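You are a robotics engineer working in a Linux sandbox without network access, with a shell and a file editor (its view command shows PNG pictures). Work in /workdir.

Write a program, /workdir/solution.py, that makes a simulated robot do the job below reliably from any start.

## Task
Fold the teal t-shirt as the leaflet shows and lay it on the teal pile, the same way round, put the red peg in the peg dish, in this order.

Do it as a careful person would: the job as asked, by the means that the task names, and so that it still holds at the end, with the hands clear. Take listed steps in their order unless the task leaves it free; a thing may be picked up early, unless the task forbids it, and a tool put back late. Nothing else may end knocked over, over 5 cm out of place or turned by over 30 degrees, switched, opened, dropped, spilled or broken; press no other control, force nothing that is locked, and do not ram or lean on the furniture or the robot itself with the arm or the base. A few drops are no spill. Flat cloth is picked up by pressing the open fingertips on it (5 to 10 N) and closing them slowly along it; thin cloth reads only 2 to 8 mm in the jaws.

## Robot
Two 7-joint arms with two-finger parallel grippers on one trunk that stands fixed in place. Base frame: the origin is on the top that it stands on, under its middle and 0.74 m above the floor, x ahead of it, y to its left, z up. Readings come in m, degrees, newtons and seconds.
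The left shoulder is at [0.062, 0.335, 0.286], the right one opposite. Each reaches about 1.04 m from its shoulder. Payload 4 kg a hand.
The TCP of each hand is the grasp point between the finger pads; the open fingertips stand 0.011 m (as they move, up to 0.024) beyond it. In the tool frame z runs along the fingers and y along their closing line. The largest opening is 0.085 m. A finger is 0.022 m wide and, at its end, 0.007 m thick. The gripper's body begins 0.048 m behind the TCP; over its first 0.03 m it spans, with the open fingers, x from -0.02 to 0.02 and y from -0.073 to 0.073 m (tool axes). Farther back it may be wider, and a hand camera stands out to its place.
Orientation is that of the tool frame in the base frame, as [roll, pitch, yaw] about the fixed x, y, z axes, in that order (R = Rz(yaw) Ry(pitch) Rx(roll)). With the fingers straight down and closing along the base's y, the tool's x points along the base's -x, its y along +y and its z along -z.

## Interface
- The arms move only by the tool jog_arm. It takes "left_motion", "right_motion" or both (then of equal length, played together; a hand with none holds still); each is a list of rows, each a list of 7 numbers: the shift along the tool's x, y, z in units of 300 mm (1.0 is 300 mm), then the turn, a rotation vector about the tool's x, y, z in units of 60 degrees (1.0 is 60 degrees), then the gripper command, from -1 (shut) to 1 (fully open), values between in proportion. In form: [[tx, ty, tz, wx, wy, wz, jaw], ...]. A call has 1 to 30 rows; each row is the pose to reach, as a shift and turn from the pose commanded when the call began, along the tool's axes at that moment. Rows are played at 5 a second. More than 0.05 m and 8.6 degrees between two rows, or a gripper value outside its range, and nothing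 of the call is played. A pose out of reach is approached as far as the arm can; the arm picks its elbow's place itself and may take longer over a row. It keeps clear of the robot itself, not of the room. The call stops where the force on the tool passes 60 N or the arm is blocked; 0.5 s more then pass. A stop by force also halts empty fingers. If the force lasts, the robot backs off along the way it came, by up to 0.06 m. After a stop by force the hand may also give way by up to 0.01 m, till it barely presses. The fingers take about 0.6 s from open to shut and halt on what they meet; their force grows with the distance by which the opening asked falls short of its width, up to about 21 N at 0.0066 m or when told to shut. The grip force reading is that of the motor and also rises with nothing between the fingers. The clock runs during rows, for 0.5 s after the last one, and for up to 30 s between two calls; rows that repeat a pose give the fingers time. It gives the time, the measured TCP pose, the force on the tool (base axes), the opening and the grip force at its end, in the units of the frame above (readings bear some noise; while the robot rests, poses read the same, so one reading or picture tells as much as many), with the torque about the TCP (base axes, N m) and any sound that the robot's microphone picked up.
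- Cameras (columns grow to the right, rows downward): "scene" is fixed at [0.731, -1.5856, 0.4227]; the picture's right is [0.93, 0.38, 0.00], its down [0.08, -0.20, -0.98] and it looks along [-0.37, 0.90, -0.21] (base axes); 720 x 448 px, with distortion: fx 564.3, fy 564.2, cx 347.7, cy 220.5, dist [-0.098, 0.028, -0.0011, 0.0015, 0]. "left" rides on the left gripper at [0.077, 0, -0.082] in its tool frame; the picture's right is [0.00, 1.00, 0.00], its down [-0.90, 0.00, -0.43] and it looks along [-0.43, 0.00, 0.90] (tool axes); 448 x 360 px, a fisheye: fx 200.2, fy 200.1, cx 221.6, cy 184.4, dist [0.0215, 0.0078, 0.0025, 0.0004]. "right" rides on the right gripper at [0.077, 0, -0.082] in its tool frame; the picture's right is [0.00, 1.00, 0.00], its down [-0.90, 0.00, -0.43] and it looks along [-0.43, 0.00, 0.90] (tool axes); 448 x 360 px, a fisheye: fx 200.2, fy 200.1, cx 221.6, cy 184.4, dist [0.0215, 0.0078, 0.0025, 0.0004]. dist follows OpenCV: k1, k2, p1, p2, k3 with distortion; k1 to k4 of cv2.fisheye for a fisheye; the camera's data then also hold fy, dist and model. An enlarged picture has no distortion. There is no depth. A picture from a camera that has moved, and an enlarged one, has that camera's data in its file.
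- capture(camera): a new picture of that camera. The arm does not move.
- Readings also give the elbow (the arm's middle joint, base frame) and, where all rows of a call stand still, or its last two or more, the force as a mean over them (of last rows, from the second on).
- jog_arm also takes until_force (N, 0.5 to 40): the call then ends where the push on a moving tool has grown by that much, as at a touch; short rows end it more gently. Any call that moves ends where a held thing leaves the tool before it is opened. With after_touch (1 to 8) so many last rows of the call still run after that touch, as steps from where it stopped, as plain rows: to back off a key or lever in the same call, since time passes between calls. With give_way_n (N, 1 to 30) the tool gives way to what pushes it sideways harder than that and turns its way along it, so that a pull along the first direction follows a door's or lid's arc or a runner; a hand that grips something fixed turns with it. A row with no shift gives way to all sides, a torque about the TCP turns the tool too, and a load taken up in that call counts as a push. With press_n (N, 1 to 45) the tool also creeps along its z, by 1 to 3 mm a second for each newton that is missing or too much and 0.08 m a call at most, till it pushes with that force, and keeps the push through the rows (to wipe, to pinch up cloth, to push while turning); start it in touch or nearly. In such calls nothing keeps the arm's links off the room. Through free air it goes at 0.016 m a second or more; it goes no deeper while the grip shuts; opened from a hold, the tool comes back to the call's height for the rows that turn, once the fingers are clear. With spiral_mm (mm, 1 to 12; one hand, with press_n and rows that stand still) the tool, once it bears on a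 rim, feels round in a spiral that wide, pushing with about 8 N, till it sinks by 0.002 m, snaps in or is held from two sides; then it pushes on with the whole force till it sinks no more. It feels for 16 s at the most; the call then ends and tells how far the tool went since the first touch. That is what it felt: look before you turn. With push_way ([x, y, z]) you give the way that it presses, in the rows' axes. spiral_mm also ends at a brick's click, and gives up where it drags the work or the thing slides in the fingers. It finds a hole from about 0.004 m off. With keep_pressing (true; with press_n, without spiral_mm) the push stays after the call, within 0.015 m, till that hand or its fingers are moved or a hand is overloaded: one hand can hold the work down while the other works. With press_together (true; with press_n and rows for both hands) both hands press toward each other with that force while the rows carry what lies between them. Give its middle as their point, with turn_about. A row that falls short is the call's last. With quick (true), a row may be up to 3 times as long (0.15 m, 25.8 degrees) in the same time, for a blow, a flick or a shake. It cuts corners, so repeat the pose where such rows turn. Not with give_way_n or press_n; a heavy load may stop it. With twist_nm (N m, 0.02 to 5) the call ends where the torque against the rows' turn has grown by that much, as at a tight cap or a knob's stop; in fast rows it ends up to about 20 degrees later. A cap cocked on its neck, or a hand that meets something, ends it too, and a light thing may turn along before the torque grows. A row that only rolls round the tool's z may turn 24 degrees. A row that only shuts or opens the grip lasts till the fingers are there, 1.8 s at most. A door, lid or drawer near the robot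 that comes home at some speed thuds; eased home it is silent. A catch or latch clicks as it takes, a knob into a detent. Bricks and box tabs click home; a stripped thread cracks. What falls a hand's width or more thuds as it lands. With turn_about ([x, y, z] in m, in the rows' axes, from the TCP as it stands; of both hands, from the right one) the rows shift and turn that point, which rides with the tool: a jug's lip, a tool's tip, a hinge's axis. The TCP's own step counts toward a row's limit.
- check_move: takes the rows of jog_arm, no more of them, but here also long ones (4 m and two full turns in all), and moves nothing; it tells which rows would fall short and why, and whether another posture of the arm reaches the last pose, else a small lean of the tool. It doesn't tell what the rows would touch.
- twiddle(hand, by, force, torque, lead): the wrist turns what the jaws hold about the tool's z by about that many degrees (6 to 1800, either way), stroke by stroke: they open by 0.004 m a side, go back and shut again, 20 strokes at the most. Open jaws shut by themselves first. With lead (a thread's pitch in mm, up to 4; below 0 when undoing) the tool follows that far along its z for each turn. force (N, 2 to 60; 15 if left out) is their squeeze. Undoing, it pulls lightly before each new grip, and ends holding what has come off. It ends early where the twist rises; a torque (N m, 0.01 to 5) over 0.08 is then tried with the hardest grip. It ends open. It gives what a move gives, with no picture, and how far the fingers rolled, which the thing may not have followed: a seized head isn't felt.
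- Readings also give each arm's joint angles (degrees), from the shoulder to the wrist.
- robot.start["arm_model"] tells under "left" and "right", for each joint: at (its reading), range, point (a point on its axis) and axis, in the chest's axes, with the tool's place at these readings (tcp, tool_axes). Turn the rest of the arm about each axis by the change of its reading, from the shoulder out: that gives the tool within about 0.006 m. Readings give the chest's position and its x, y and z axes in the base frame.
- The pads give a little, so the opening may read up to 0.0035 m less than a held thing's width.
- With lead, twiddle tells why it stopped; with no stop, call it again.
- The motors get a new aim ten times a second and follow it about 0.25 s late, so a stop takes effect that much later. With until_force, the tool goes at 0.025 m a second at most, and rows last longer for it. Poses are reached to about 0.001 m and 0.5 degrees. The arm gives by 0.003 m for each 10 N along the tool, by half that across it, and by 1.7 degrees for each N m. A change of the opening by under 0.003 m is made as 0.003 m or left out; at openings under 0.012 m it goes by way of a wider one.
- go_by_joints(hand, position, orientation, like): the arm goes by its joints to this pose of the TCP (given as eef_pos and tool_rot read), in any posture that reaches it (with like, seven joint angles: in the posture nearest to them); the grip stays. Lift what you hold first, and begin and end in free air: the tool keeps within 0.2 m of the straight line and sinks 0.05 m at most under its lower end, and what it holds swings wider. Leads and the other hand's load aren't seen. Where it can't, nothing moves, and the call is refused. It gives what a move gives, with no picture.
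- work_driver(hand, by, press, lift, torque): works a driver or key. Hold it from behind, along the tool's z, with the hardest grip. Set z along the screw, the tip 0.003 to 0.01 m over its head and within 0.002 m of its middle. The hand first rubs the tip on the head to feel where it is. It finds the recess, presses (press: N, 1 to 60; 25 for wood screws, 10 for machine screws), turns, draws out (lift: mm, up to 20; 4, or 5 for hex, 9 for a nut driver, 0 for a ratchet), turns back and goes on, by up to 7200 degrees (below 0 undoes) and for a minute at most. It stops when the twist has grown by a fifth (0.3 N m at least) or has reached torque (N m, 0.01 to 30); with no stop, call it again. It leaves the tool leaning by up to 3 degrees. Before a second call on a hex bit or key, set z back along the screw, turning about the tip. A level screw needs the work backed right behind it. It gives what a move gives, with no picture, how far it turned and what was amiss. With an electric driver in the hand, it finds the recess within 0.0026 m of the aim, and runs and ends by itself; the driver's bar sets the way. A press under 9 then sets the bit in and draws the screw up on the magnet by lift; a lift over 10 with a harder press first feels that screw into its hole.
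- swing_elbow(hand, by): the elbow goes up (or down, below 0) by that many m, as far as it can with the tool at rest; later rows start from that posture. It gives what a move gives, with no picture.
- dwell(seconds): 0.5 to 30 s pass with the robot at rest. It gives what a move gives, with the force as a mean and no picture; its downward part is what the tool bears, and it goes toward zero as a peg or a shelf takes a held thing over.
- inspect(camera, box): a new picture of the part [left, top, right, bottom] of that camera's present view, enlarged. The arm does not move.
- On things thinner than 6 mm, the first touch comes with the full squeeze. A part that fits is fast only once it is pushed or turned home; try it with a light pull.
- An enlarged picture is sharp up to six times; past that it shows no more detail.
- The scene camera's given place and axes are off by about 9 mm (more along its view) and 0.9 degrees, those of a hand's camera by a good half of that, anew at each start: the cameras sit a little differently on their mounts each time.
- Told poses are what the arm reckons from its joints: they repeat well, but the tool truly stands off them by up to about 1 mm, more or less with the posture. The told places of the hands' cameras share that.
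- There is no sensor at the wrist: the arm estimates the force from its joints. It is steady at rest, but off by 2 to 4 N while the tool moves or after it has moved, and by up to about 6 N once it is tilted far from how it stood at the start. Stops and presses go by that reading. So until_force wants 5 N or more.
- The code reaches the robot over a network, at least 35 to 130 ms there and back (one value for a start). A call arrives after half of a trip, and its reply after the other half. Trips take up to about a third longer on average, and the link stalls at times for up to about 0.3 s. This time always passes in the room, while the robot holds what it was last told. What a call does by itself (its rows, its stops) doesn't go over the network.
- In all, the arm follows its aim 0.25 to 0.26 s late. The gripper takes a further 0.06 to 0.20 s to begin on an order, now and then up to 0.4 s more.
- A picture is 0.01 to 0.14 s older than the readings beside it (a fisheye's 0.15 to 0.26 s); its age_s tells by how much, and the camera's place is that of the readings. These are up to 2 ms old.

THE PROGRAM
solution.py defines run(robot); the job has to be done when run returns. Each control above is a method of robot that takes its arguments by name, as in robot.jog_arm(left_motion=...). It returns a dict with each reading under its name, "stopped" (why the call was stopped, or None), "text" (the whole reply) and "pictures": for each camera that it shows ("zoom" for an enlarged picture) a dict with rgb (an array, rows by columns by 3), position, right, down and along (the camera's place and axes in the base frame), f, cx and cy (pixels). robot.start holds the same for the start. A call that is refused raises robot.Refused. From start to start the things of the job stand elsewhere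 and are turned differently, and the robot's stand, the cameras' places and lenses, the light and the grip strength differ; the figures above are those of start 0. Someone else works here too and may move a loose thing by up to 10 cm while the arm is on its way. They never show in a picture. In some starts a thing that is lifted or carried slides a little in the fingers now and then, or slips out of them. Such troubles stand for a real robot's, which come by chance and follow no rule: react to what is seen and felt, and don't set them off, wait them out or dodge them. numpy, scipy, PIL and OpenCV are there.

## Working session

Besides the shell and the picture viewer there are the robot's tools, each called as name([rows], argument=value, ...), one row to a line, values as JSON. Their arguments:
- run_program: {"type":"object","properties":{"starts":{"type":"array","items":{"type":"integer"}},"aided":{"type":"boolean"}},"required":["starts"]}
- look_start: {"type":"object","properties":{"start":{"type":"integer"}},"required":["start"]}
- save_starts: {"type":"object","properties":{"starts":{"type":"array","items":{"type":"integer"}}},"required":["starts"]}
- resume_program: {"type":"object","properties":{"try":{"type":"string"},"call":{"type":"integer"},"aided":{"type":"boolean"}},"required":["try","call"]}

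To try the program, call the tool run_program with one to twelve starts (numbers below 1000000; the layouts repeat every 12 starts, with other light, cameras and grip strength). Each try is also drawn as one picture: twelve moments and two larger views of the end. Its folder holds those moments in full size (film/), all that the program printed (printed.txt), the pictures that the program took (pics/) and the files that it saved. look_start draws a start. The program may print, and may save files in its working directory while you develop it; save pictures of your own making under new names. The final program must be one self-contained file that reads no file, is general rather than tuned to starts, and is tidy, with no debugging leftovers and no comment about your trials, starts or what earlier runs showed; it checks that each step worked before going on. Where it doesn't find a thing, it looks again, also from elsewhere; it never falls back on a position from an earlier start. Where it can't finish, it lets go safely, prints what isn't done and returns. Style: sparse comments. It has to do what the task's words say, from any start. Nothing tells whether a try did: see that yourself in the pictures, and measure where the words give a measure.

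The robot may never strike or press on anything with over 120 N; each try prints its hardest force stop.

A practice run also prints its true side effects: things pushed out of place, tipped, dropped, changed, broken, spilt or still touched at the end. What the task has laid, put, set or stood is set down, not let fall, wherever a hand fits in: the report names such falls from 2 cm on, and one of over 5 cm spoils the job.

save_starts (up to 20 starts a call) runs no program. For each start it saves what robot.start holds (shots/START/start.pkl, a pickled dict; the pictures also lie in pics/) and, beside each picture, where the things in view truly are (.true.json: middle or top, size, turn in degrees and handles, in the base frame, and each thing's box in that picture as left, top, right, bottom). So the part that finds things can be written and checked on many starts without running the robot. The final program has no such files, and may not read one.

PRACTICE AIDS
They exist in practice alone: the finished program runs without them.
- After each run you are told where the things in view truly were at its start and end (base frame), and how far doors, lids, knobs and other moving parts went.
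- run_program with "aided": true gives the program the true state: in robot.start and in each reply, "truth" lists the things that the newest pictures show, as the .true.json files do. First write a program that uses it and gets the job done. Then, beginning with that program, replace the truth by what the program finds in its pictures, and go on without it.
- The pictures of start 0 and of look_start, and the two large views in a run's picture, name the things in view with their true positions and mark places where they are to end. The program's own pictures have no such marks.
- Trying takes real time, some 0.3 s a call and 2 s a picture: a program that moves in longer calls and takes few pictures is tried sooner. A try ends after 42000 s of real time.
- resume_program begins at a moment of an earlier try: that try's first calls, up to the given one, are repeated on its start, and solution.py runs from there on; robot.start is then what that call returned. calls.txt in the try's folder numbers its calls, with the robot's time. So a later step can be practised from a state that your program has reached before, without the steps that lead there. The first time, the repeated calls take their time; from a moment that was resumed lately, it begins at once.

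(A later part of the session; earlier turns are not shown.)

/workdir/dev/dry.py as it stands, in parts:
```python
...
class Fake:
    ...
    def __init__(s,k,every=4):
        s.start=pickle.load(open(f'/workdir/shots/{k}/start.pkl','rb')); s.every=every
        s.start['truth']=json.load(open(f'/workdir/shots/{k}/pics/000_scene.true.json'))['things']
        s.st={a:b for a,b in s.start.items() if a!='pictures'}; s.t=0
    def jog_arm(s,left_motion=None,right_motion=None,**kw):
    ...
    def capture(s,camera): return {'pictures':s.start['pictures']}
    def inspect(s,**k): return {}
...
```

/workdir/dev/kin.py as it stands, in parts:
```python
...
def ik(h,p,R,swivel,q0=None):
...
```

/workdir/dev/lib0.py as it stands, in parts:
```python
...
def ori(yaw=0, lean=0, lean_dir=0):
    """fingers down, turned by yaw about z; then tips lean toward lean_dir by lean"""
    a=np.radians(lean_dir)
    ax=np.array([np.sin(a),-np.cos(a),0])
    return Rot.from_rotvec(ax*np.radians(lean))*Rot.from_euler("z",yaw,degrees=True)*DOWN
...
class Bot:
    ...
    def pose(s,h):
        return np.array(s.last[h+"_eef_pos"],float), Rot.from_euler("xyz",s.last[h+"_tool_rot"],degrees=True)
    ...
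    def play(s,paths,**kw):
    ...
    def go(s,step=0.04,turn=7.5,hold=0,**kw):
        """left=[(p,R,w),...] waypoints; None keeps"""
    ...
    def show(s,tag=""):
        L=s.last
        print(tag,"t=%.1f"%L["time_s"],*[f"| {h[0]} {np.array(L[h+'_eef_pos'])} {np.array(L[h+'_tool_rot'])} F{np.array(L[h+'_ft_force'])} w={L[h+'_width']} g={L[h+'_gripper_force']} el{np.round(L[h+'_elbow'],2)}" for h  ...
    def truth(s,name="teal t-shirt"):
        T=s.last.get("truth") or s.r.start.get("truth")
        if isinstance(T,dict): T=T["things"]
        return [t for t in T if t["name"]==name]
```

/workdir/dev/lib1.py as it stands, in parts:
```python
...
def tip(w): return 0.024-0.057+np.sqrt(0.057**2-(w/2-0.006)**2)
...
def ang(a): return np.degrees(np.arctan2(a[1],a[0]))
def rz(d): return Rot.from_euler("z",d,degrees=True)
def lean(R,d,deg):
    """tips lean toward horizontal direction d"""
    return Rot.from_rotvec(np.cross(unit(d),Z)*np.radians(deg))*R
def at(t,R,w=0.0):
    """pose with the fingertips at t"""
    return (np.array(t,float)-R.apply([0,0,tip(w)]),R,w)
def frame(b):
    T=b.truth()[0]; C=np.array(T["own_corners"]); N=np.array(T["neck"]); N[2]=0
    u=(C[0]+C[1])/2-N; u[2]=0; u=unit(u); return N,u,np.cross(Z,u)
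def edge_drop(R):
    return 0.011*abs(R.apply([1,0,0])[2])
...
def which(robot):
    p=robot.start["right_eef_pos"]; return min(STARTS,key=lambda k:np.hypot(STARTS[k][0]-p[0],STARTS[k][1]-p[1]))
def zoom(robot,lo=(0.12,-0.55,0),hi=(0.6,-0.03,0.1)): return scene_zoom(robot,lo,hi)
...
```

View /workdir/pics/z2.png

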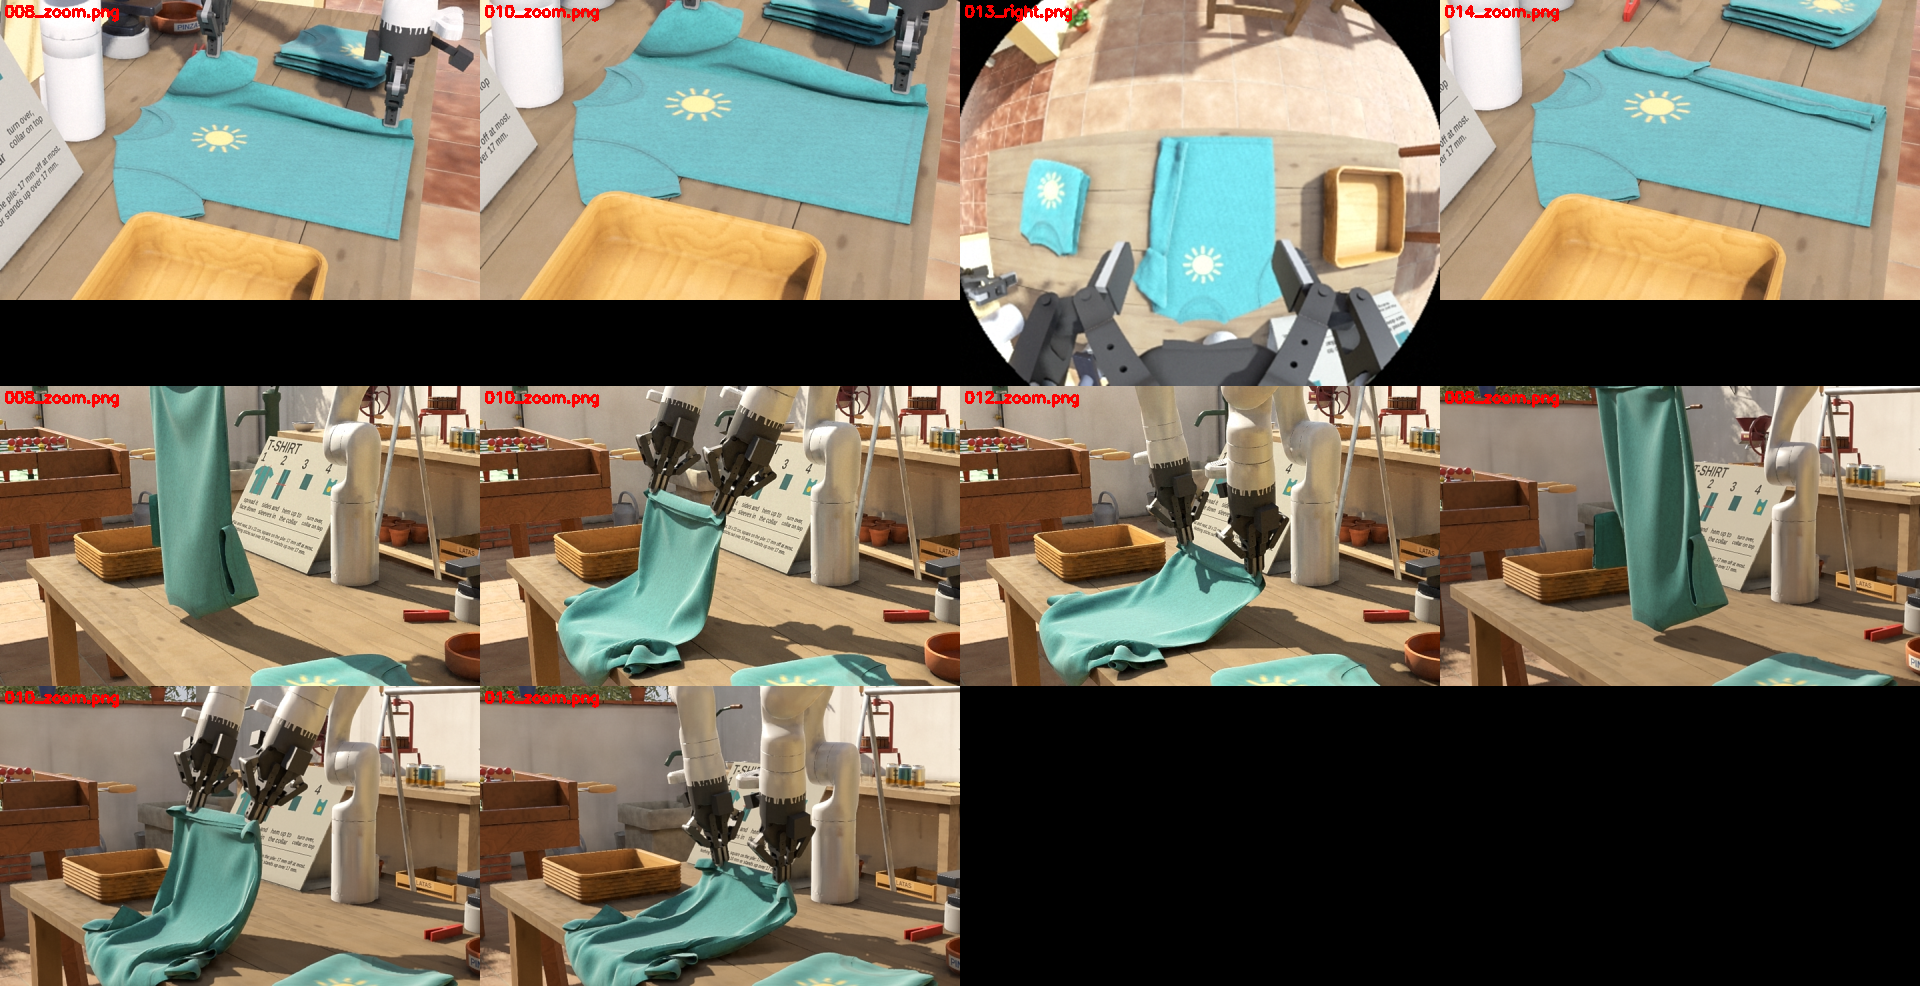

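```bash
cd /workdir; cat > dev/e4.py <<'E'
DRY=DRYVAL
def cam_pose(c,yaw,tilt=40):
    R=ori(yaw); R=lean(R,R.apply([1,0,0]),tilt)
    return np.array(c)-R.apply([0.077,0,-0.082]),R,0.085
def shot(b,robot,h):
    r=robot.capture(camera=h); b.T=r.get("truth"); return r["pictures"][h]
def thing(b,name):
    return [t for t in b.T if t["name"]==name]
def pinch2(b,G,press=7,base=0.003):
    """G: hand -> (point, R, w, shift)"""
    base+=DRY
    b.go(**{h:[at(g[0]+Z*(base+0.04),g[1],g[2]),at(g[0]+Z*(base+0.008+edge_drop(g[1])),g[1],g[2]),at(g[0]+Z*(base-0.002+edge_drop(g[1])),g[1],g[2])] for h,g in G.items()},step=0.045,turn=8.4)
    b.show("down")
    n=int(np.ceil(max(g[2] for g in G.values())/0.005)); P={}
    for h,(p,R,w,sh) in G.items():
        p0=b.pose(h)[0]; P[h]=[]
        for i in range(n+2):
            t=min(1,(i+1)/n); q=at(p+sh*t,R,w*(1-t))[0]; q[2]=p0[2]+0.85*(tip(w*(1-t))-tip(w))*abs(R.apply(Z)[2])
            P[h].append((q,R,w*(1-t)))
    b.play(P,**({} if DRY else {"press_n":press})); b.show("shut")
def side(b,robot,N,u,sgn,V,dest,tilts,tag):
    """dest: (N,u) of the shirt afterwards"""
    w=V["w"]; v=np.cross(Z,u)*sgn; U={"left":V["uL"],"right":0.38}; vc=0.094
    pinch2(b,{h:(N+u*U[h]+v*vc,ori(ang(u)+180),w,-v*w/2) for h in U},press=V["press"])
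    N2,u2=dest; v2=np.cross(Z,u2)*sgn
    S={h:N+u*U[h]+v*(vc-w/2) for h in U}; E={h:N2+u2*(U[h]+(0.002 if h=="right" else -0.002))+v2*(vc-w/2) for h in U}
    R2=ori(ang(u2)+180); H=0.158-w/2; zz=Z*DRY
    def P(h,s,z,k=1,ww=0): return at(E[h]+v2*s+Z*z+zz,lean(R2,-v2,tilts[h]*k),ww)
    back=-(H+0.035) if sgn>0 else -(H+0.012+V["drag"])
    top=H+0.018
    def up(h,f):
        t=E[h]+v2*back; a=f*np.pi/2
        k=(1-np.cos(a))*0.5+0.5*f if sgn<0 else f
        return at(S[h]+(t-S[h])*k+Z*(0.004+(top-0.004)*(np.sin(a)*0.5+0.5*f))+zz,lean(ori(ang(u)*(1-f)+ang(u2)*f+180),-v2,tilts[h]*0.5*f))
    b.go(**{h:[up(h,f) for f in(0.1,0.25,0.4,0.55,0.7,0.85,1)] for h in U},step=0.04,turn=8.4); b.show(tag+" up"); zoom(robot,hi=(0.6,-0.03,0.2))
    W=[(back+0.02,H-0.003,0.7),(back+0.045,H-0.02,0.9),(back*0.55,0.062,1),(back*0.42,0.044,1)]
    b.go(**{h:[P(h,*x) for x in W] for h in U},step=0.03,turn=8.4); b.show(tag+" mid"); zoom(robot,hi=(0.6,-0.03,0.08))
    W=[(back*0.28,0.03,1),(back*0.14,0.02,1),(0,0.016,1)]
    b.go(**{h:[P(h,*x) for x in W] for h in U},step=0.03,turn=8.4); b.show(tag+" low"); zoom(robot,hi=(0.6,-0.03,0.05))
    W=[(0.002,0.018,1,0.012),(0.004,0.019,1,0.022),(0.008,0.02,1,0.024),(0.025,0.022,0.8,0.024),(0.045,0.024,0.6,0.024),(0.055,0.05,0.4,0.024),(0.04,0.09,0.2,0.024)]
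    b.go(**{h:[P(h,*x) for x in W] for h in U},step=0.045,turn=8.4); b.show(tag+" off")
def look(b,robot,y):
    b.go(left=[([0.3,0.0,0.2],ori(180),0.085),([0.32,0.1,0.25],None)],right=[([0.48,y,0.25],None,0.085),cam_pose([0.38,y,0.42],180)],step=0.048,turn=8.4); b.show("look")
    shot(b,robot,"right"); robot.inspect(camera="right",box=[124,40,324,240]); zoom(robot,hi=(0.6,-0.03,0.03))
def middle(b,robot,N,u,V,pile):
    v=np.cross(Z,u); w=V["w3"]; c=N+u*0.222
    H={"left":(0.0,0,90)} if V["one"] else {"left":(0.055,22,270),"right":(-0.055,-22,90)}
    def O(h,d,tilt=0):
        n=np.cross(Z,d); return lean(lean(ori(ang(d)+H[h][2]),-n,H[h][1]),-d,tilt)
    def P(h,p,d,tilt=0,ww=0): return at(p+np.cross(Z,d)*H[h][0]+Z*DRY,O(h,d,tilt),ww)
    if V["one"]: b.go(left=(c+v*0.15+Z*0.15,O("left",u)),right=([0.42,-0.45,0.3],ori(180)),step=0.048,turn=8.4)
    else: b.go(left=(c+v*0.13+Z*0.13,O("left",u)),right=(c-v*0.13+Z*0.13,O("right",u)),step=0.048,turn=8.4)
    pinch2(b,{h:(c+v*H[h][0],O(h,u),w,-u*w/2) for h in H},press=V["press3"],base=0.005 if V["one"] else 0.008); zoom(robot,hi=(0.6,-0.03,0.06))
    s=c-u*w/2; L=0.222-w/2; k=V["arc"]
    b.go(**{h:[P(h,s-u*k*z+Z*z,u) for z in(0.02,0.06,0.10)] for h in H},step=0.03); b.show("half"); zoom(robot,hi=(0.6,-0.03,0.15))
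    b.go(**{h:[P(h,s-u*k*min(z,0.15)+Z*z,u) for z in(0.15,0.20,0.24)] for h in H},step=0.035); b.show("up"); zoom(robot,hi=(0.5,-0.03,0.28))
    pc=np.array(pile["centre"]); top=pile["foot_top_z"][1]; d=rz(pile["yaw"]-90).apply([1,0,0]); e=pc+d*(0.113-w/2); e[2]=top
    th=V["tilt3"]
    b.go(**{h:[P(h,e-d*(L+0.03)+Z*(L+0.02),d,th*0.4)] for h in H},step=0.035,turn=8.4); b.show("there"); zoom(robot,(0.2,0,0),(0.6,0.33,0.28))
    W=[(-L-0.015,L-0.008,0.6),(-L+0.02,L-0.018,0.8),(-0.11,0.13,1)]
    b.go(**{h:[P(h,e+d*a+Z*z,d,th*f) for a,z,f in W] for h in H},step=0.025,turn=8.4); b.show("lay1"); zoom(robot,(0.25,0,0),(0.6,0.33,0.2))
    W=[(-0.07,0.09,1),(-0.035,0.055,1),(-0.012,0.035,1),(0,0.028,1)]
    b.go(**{h:[P(h,e+d*a+Z*z,d,th*f) for a,z,f in W] for h in H},step=0.025,turn=8.4); b.show("lay2"); zoom(robot,(0.25,0,0),(0.6,0.33,0.12))
    W=[(0.002,0.03,1,0.025),(0.004,0.031,1,0.038),(0.008,0.032,1,0.04),(0.03,0.036,0.8,0.04),(0.055,0.04,0.55,0.04),(0.07,0.06,0.35,0.04),(0.06,0.10,0.15,0.04)]
    b.go(**{h:[P(h,e+d*a+Z*z,d,th*f,ww) for a,z,f,ww in W] for h in H},step=0.045,turn=8.4); b.show("off")
    b.go(left=cam_pose([pc[0],pc[1],0.33],H["left"][2]+ang(d),35),right=([0.45,-0.3,0.25],None),step=0.048,turn=8.4)
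    shot(b,robot,"left"); robot.inspect(camera="left",box=[124,60,324,260]); zoom(robot,(pc[0]-0.14,pc[1]-0.13,0),(pc[0]+0.14,pc[1]+0.13,0.09))
def run(robot):
    b=Bot(robot); k=which(robot); b.T=robot.start["truth"]
    V=dict(w=[0.05,0.065,0.08][k%3],press=[7,10][k//3%2],uL=[0.06,0.12][k//6],drag=[0.0,0.03][k%2],one=k%4<2,w3=0.08,press3=10,arc=[0,0.7][k//2%2] if k%4<2 else 0,tilt3=40 if k%4<2 else 28)
    V["arc"]=[0,0.8][k%2] if V["one"] else 0; t1=[35,15][k//2%2]
    print(k,V,t1,file=LOG)
    b.go(left=cam_pose([0.33,0.15,0.42],0,25),right=cam_pose([0.33,-0.28,0.45],0,25),step=0.048,turn=8.4); shot(b,robot,"left"); shot(b,robot,"right")
    b.go(left=[([0.36,0.15,0.33],ori(90)),cam_pose([0.33,0.15,0.42],180,35)],step=0.048,turn=8.4); shot(b,robot,"left")
    p,R,_=cam_pose([0.38,-0.28,0.45],180)
    b.last=robot.go_by_joints(hand="right",position=list(p),orientation=list(R.as_euler("xyz",degrees=True)),like=LIKE); b.show("posture")
    shot(b,robot,"right")
    pile=max(thing(b,"folded teal t-shirt"),key=lambda t:t["centre"][2])
    b.last["truth"]=b.T; N,u,v=frame(b)
    a=np.radians(pile["yaw"]-90); edge=pile["centre"][1]-0.0945*np.cos(a)-0.1145*abs(np.sin(a))-0.01
    y1=min(-0.095,edge-0.075); X=np.array([1.,0,0])
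    b.go(left=([0.25,-0.05,0.15],ori(180)),right=([0.52,-0.25,0.15],ori(180)),step=0.048,turn=8.4)
    side(b,robot,N,u,1,V,(np.array([0.152,y1-0.094,0]),X),{"left":t1,"right":t1},"S1")
    look(b,robot,y1-0.12)
    T=thing(b,"teal t-shirt")[0]; print(T,file=LOG); C=np.array(T["own_corners"]); N=np.array(T["neck"]); N[2]=0
    u=rz(ang(C[0]-N)+np.degrees(np.arctan2(0.1665,0.434))).apply(X)
    if DRY: N,u=np.array([0.152,y1-0.094,0]),X
    b.go(left=([0.25,-0.12,0.15],ori(180)),right=([0.52,-0.33,0.15],ori(180)),step=0.048,turn=8.4)
    v=np.cross(Z,u)
    side(b,robot,N,u,-1,V,(N-v*V["drag"],u),{"left":0,"right":40},"S2")
    look(b,robot,y1-0.1)
    T=thing(b,"teal t-shirt")[0]; print(T,file=LOG)
    if not DRY: N=np.array(T["neck"]); N[2]=0
    middle(b,robot,N,u,V,pile)
    print(thing(b,"teal t-shirt"),file=LOG,flush=True)
E
cd dev; python3 -c "
exec(open('lib0.py').read()); exec(open('lib1.py').read()); DRYVAL=0; exec(open('e4.py').read())
import kin
p,R,_=cam_pose([0.38,-0.28,0.45],180)
for sw in(0,30,50,70): print(sw,kin.ik('right',p,R,sw))
"
```

```text
0 (array([-146.,   25., -169.,  132.,   31.,   38.,  -40.]), np.float64(2.5191860521722893e-10), array([-0.1 , -0.41,  0.67]))
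30 (array([-100.,   31., -147.,  131.,   55.,   57.,  -72.]), np.float64(7.596189762247897e-09), array([ 0.01, -0.54,  0.65]))
50 (array([ -77.,   38., -142.,  131.,   63.,   74.,  -84.]), np.float64(1.901909649707632e-08), array([ 0.1 , -0.58,  0.62]))
70 (array([ -58.,   46., -142.,  131.,   66.,   91.,  -94.]), np.float64(2.9092314179384642e-08), array([ 0.2 , -0.59,  0.59]))
```

```bash
cd /workdir; ls; ls dev runs; cat dev/lib0.py dev/geo.py dev/lib1.py dev/mk.sh
```

```text
dev
pics
runs
shots
solution.py
start0
dev:
dry.py
e1.py
e2.py
e3.py
e4.py
geo.py
kin.py
lib0.py
lib1.py
log.txt
mk.sh
mont.py
tools.py

runs:
002_start1
003_start3
004_start3
005_start3
006_start1
006_start3
006_start8
007_start0
007_start1
007_start10
007_start11
007_start2
007_start3
007_start4
007_start5
007_start6
007_start7
007_start8
007_start9
import time
import numpy as np, cv2
from scipy.spatial.transform import Rotation as Rot, Slerp
np.set_printoptions(precision=4, suppress=True, linewidth=200)
T0=time.time(); LOG=open('log.txt','w')
DOWN = Rot.from_euler("xyz",[180,0,180],degrees=True)
def ori(yaw=0, lean=0, lean_dir=0):
    """fingers down, turned by yaw about z; then tips lean toward lean_dir by lean"""
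    a=np.radians(lean_dir)
    ax=np.array([np.sin(a),-np.cos(a),0])
    return Rot.from_rotvec(ax*np.radians(lean))*Rot.from_euler("z",yaw,degrees=True)*DOWN
def jaw_of(w): return float(np.clip(w/0.085*2-1,-1,1))
class Bot:
    def __init__(s,robot):
        s.r=robot; s.last=robot.start; s.jaw={h:(0.085 if robot.start[h+"_width"]>0.08 else (0.0 if robot.start[h+"_width"]<0.012 else robot.start[h+"_width"])) for h in("left","right")}
    def pose(s,h):
        return np.array(s.last[h+"_eef_pos"],float), Rot.from_euler("xyz",s.last[h+"_tool_rot"],degrees=True)
    def rows(s,h,poses):
        p0,R0=s.pose(h)
        return [[*(R0.inv().apply(p-p0)/0.3),*((R0.inv()*R).as_rotvec(degrees=True)/60),jaw_of(w)] for p,R,w in poses]
    def play(s,paths,**kw):
        n=len(next(iter(paths.values())))
        for i in range(0,n,30):
            a={h+"_motion":[[float(x) for x in r] for r in s.rows(h,P[i:i+30])] for h,P in paths.items()}
            t=time.time()
            s.last=s.r.jog_arm(**a,**kw)
            for h,P in paths.items(): s.jaw[h]=P[i:i+30][-1][2]
            if s.last["stopped"]:
                print("STOP",s.last["stopped"],file=LOG,flush=True); break
        return s.last
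    def go(s,step=0.04,turn=7.5,hold=0,**kw):
        """left=[(p,R,w),...] waypoints; None keeps"""
        W={h:kw.pop(h) for h in("left","right") if h in kw}
        W={h:(v if isinstance(v,list) else [v]) for h,v in W.items()}
        cur={h:(*s.pose(h),s.jaw[h]) for h in W}
        paths={h:[] for h in W}
        for k in range(len(next(iter(W.values())))):
            nxt={}
            n=1
            for h in W:
                p,R,w=(tuple(W[h][k])+(None,None))[:3]
                nxt[h]=(cur[h][0] if p is None else np.array(p,float), cur[h][1] if R is None else R, cur[h][2] if w is None else w)
                n=max(n,int(np.ceil(np.linalg.norm(nxt[h][0]-cur[h][0])/step)),int(np.ceil(np.degrees((cur[h][1].inv()*nxt[h][1]).magnitude())/turn)))
            for h in W:
                rv=(cur[h][1].inv()*nxt[h][1]).as_rotvec()
                for i in range(1,n+1):
                    t=i/n
                    paths[h].append((cur[h][0]*(1-t)+nxt[h][0]*t,cur[h][1]*Rot.from_rotvec(rv*t),cur[h][2]*(1-t)+nxt[h][2]*t))
            cur=nxt
        for h in W: paths[h]+= [paths[h][-1]]*hold
        return s.play(paths,**kw)
    def grip(s,n=8,hold=2,**kw):
        W={h:kw.pop(h) for h in("left","right") if h in kw}
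        paths={}
        for h,w in W.items():
            p,R=s.pose(h)
            paths[h]=[(p,R,s.jaw[h]+(w-s.jaw[h])*min(1,(i+1)/n)) for i in range(n+hold)]
        return s.play(paths,**kw)
    def show(s,tag=""):
        L=s.last
        print(tag,"t=%.1f"%L["time_s"],*[f"| {h[0]} {np.array(L[h+'_eef_pos'])} {np.array(L[h+'_tool_rot'])} F{np.array(L[h+'_ft_force'])} w={L[h+'_width']} g={L[h+'_gripper_force']} el{np.round(L[h+'_elbow'],2)}" for h in("left","right")],"rt=%.0f"%(time.time()-T0),file=LOG,flush=True)
    def truth(s,name="teal t-shirt"):
        T=s.last.get("truth") or s.r.start.get("truth")
        if isinstance(T,dict): T=T["things"]
        return [t for t in T if t["name"]==name]
def project(cam, P):
    P=np.asarray(P,float)-cam["position"]
    x,y,z=P@cam["right"],P@cam["down"],P@cam["along"]
    fy=cam.get("fy",cam["f"])
    if cam.get("model")=="fisheye":
        r=np.hypot(x,y); t=np.arctan2(r,z); k=cam["dist"]
        s=t*(1+k[0]*t**2+k[1]*t**4+k[2]*t**6+k[3]*t**8)/np.maximum(r,1e-9)
        return np.stack([cam["cx"]+cam["f"]*x*s,cam["cy"]+fy*y*s],-1)
    z=np.maximum(z,1e-3); x,y=x/z,y/z
    if cam.get("model")=="radial":
        k1,k2,p1,p2,k3=cam["dist"]; r2=x*x+y*y; s=1+k1*r2+k2*r2**2+k3*r2**3
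        x,y=x*s+2*p1*x*y+p2*(r2+2*x*x), y*s+p1*(r2+2*y*y)+2*p2*x*y
    return np.stack([cam["cx"]+cam["f"]*x,cam["cy"]+fy*y],-1)
def scene_zoom(robot,lo,hi):
    cam=robot.start["pictures"].get("scene") if "scene" in robot.start.get("pictures",{}) else None
    if cam is None: cam=SC.setdefault("c",None) or robot.capture(camera="scene")["pictures"]["scene"]; SC["c"]=cam
    uv=project(cam,[[x,y,z] for x in(lo[0],hi[0]) for y in(lo[1],hi[1]) for z in(lo[2],hi[2])])
    a,c=np.clip(uv.min(0),0,[719,447]),np.clip(uv.max(0),0,[719,447])
    return robot.inspect(camera="scene",box=[int(a[0]),int(a[1]),int(c[0]),int(c[1])])
SC={}
Z=np.array([0,0,1.])
def tip(w): return 0.024-0.057+np.sqrt(0.057**2-(w/2-0.006)**2)
def unit(a): a=np.array(a,float); return a/np.linalg.norm(a)
def ang(a): return np.degrees(np.arctan2(a[1],a[0]))
def rz(d): return Rot.from_euler("z",d,degrees=True)
def lean(R,d,deg):
    """tips lean toward horizontal direction d"""
    return Rot.from_rotvec(np.cross(unit(d),Z)*np.radians(deg))*R
def at(t,R,w=0.0):
    """pose with the fingertips at t"""
    return (np.array(t,float)-R.apply([0,0,tip(w)]),R,w)
def frame(b):
    T=b.truth()[0]; C=np.array(T["own_corners"]); N=np.array(T["neck"]); N[2]=0
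    u=(C[0]+C[1])/2-N; u[2]=0; u=unit(u); return N,u,np.cross(Z,u)
def edge_drop(R):
    return 0.011*abs(R.apply([1,0,0])[2])
def pinch(b,G,press=7,base=0.003,approach=True):
    """G: hand -> (point, R, w, shift while closing[, end R])"""
    if approach:
        b.go(**{h:[at(g[0]+Z*(base+0.03),g[1],g[2])] for h,g in G.items()},step=0.048,turn=8.4)
    b.go(**{h:[at(g[0]+Z*(base+0.006+edge_drop(g[1])),g[1],g[2]),at(g[0]+Z*(base-0.001+edge_drop(g[1])),g[1],g[2])] for h,g in G.items()},step=0.015)
    b.show("down")
    n=int(np.ceil(max(g[2] for g in G.values())/0.004))
    P={}
    for h,g in G.items():
        P[h]=[]
        for i in range(n+2):
            t=min(1,(i+1)/n); R=g[1]
            if len(g)>4: R=R*Rot.from_rotvec((R.inv()*g[4]).as_rotvec()*t)
            P[h].append(at(g[0]+g[3]*t+Z*(base-0.003+edge_drop(R)),R,g[2]*(1-t)))
    b.play(P,**({"press_n":press} if press else {})); b.show("shut")
STARTS={0:(0.5525,-0.4526),1:(0.5148,-0.4035),2:(0.5148,-0.4431),3:(0.4609,-0.48),4:(0.464,-0.5935),5:(0.4527,-0.4945),6:(0.4871,-0.3086),7:(0.438,-0.3941),8:(0.4603,-0.4141),9:(0.4677,-0.4002),10:(0.4885,-0.474),11:(0.4245,-0.4613)}
def which(robot):
    p=robot.start["right_eef_pos"]; return min(STARTS,key=lambda k:np.hypot(STARTS[k][0]-p[0],STARTS[k][1]-p[1]))
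def zoom(robot,lo=(0.12,-0.55,0),hi=(0.6,-0.03,0.1)): return scene_zoom(robot,lo,hi)
def survey(b,robot,y=-0.28):
    b.go(right=([0.42,y,0.36],ori(0,-25.5,0),0.085),step=0.048,turn=8.4)
    robot.capture(camera="right"); zoom(robot,hi=(0.6,-0.03,0.03))
#!/bin/bash
cat /workdir/dev/lib0.py "$@" > /workdir/solution.py
```

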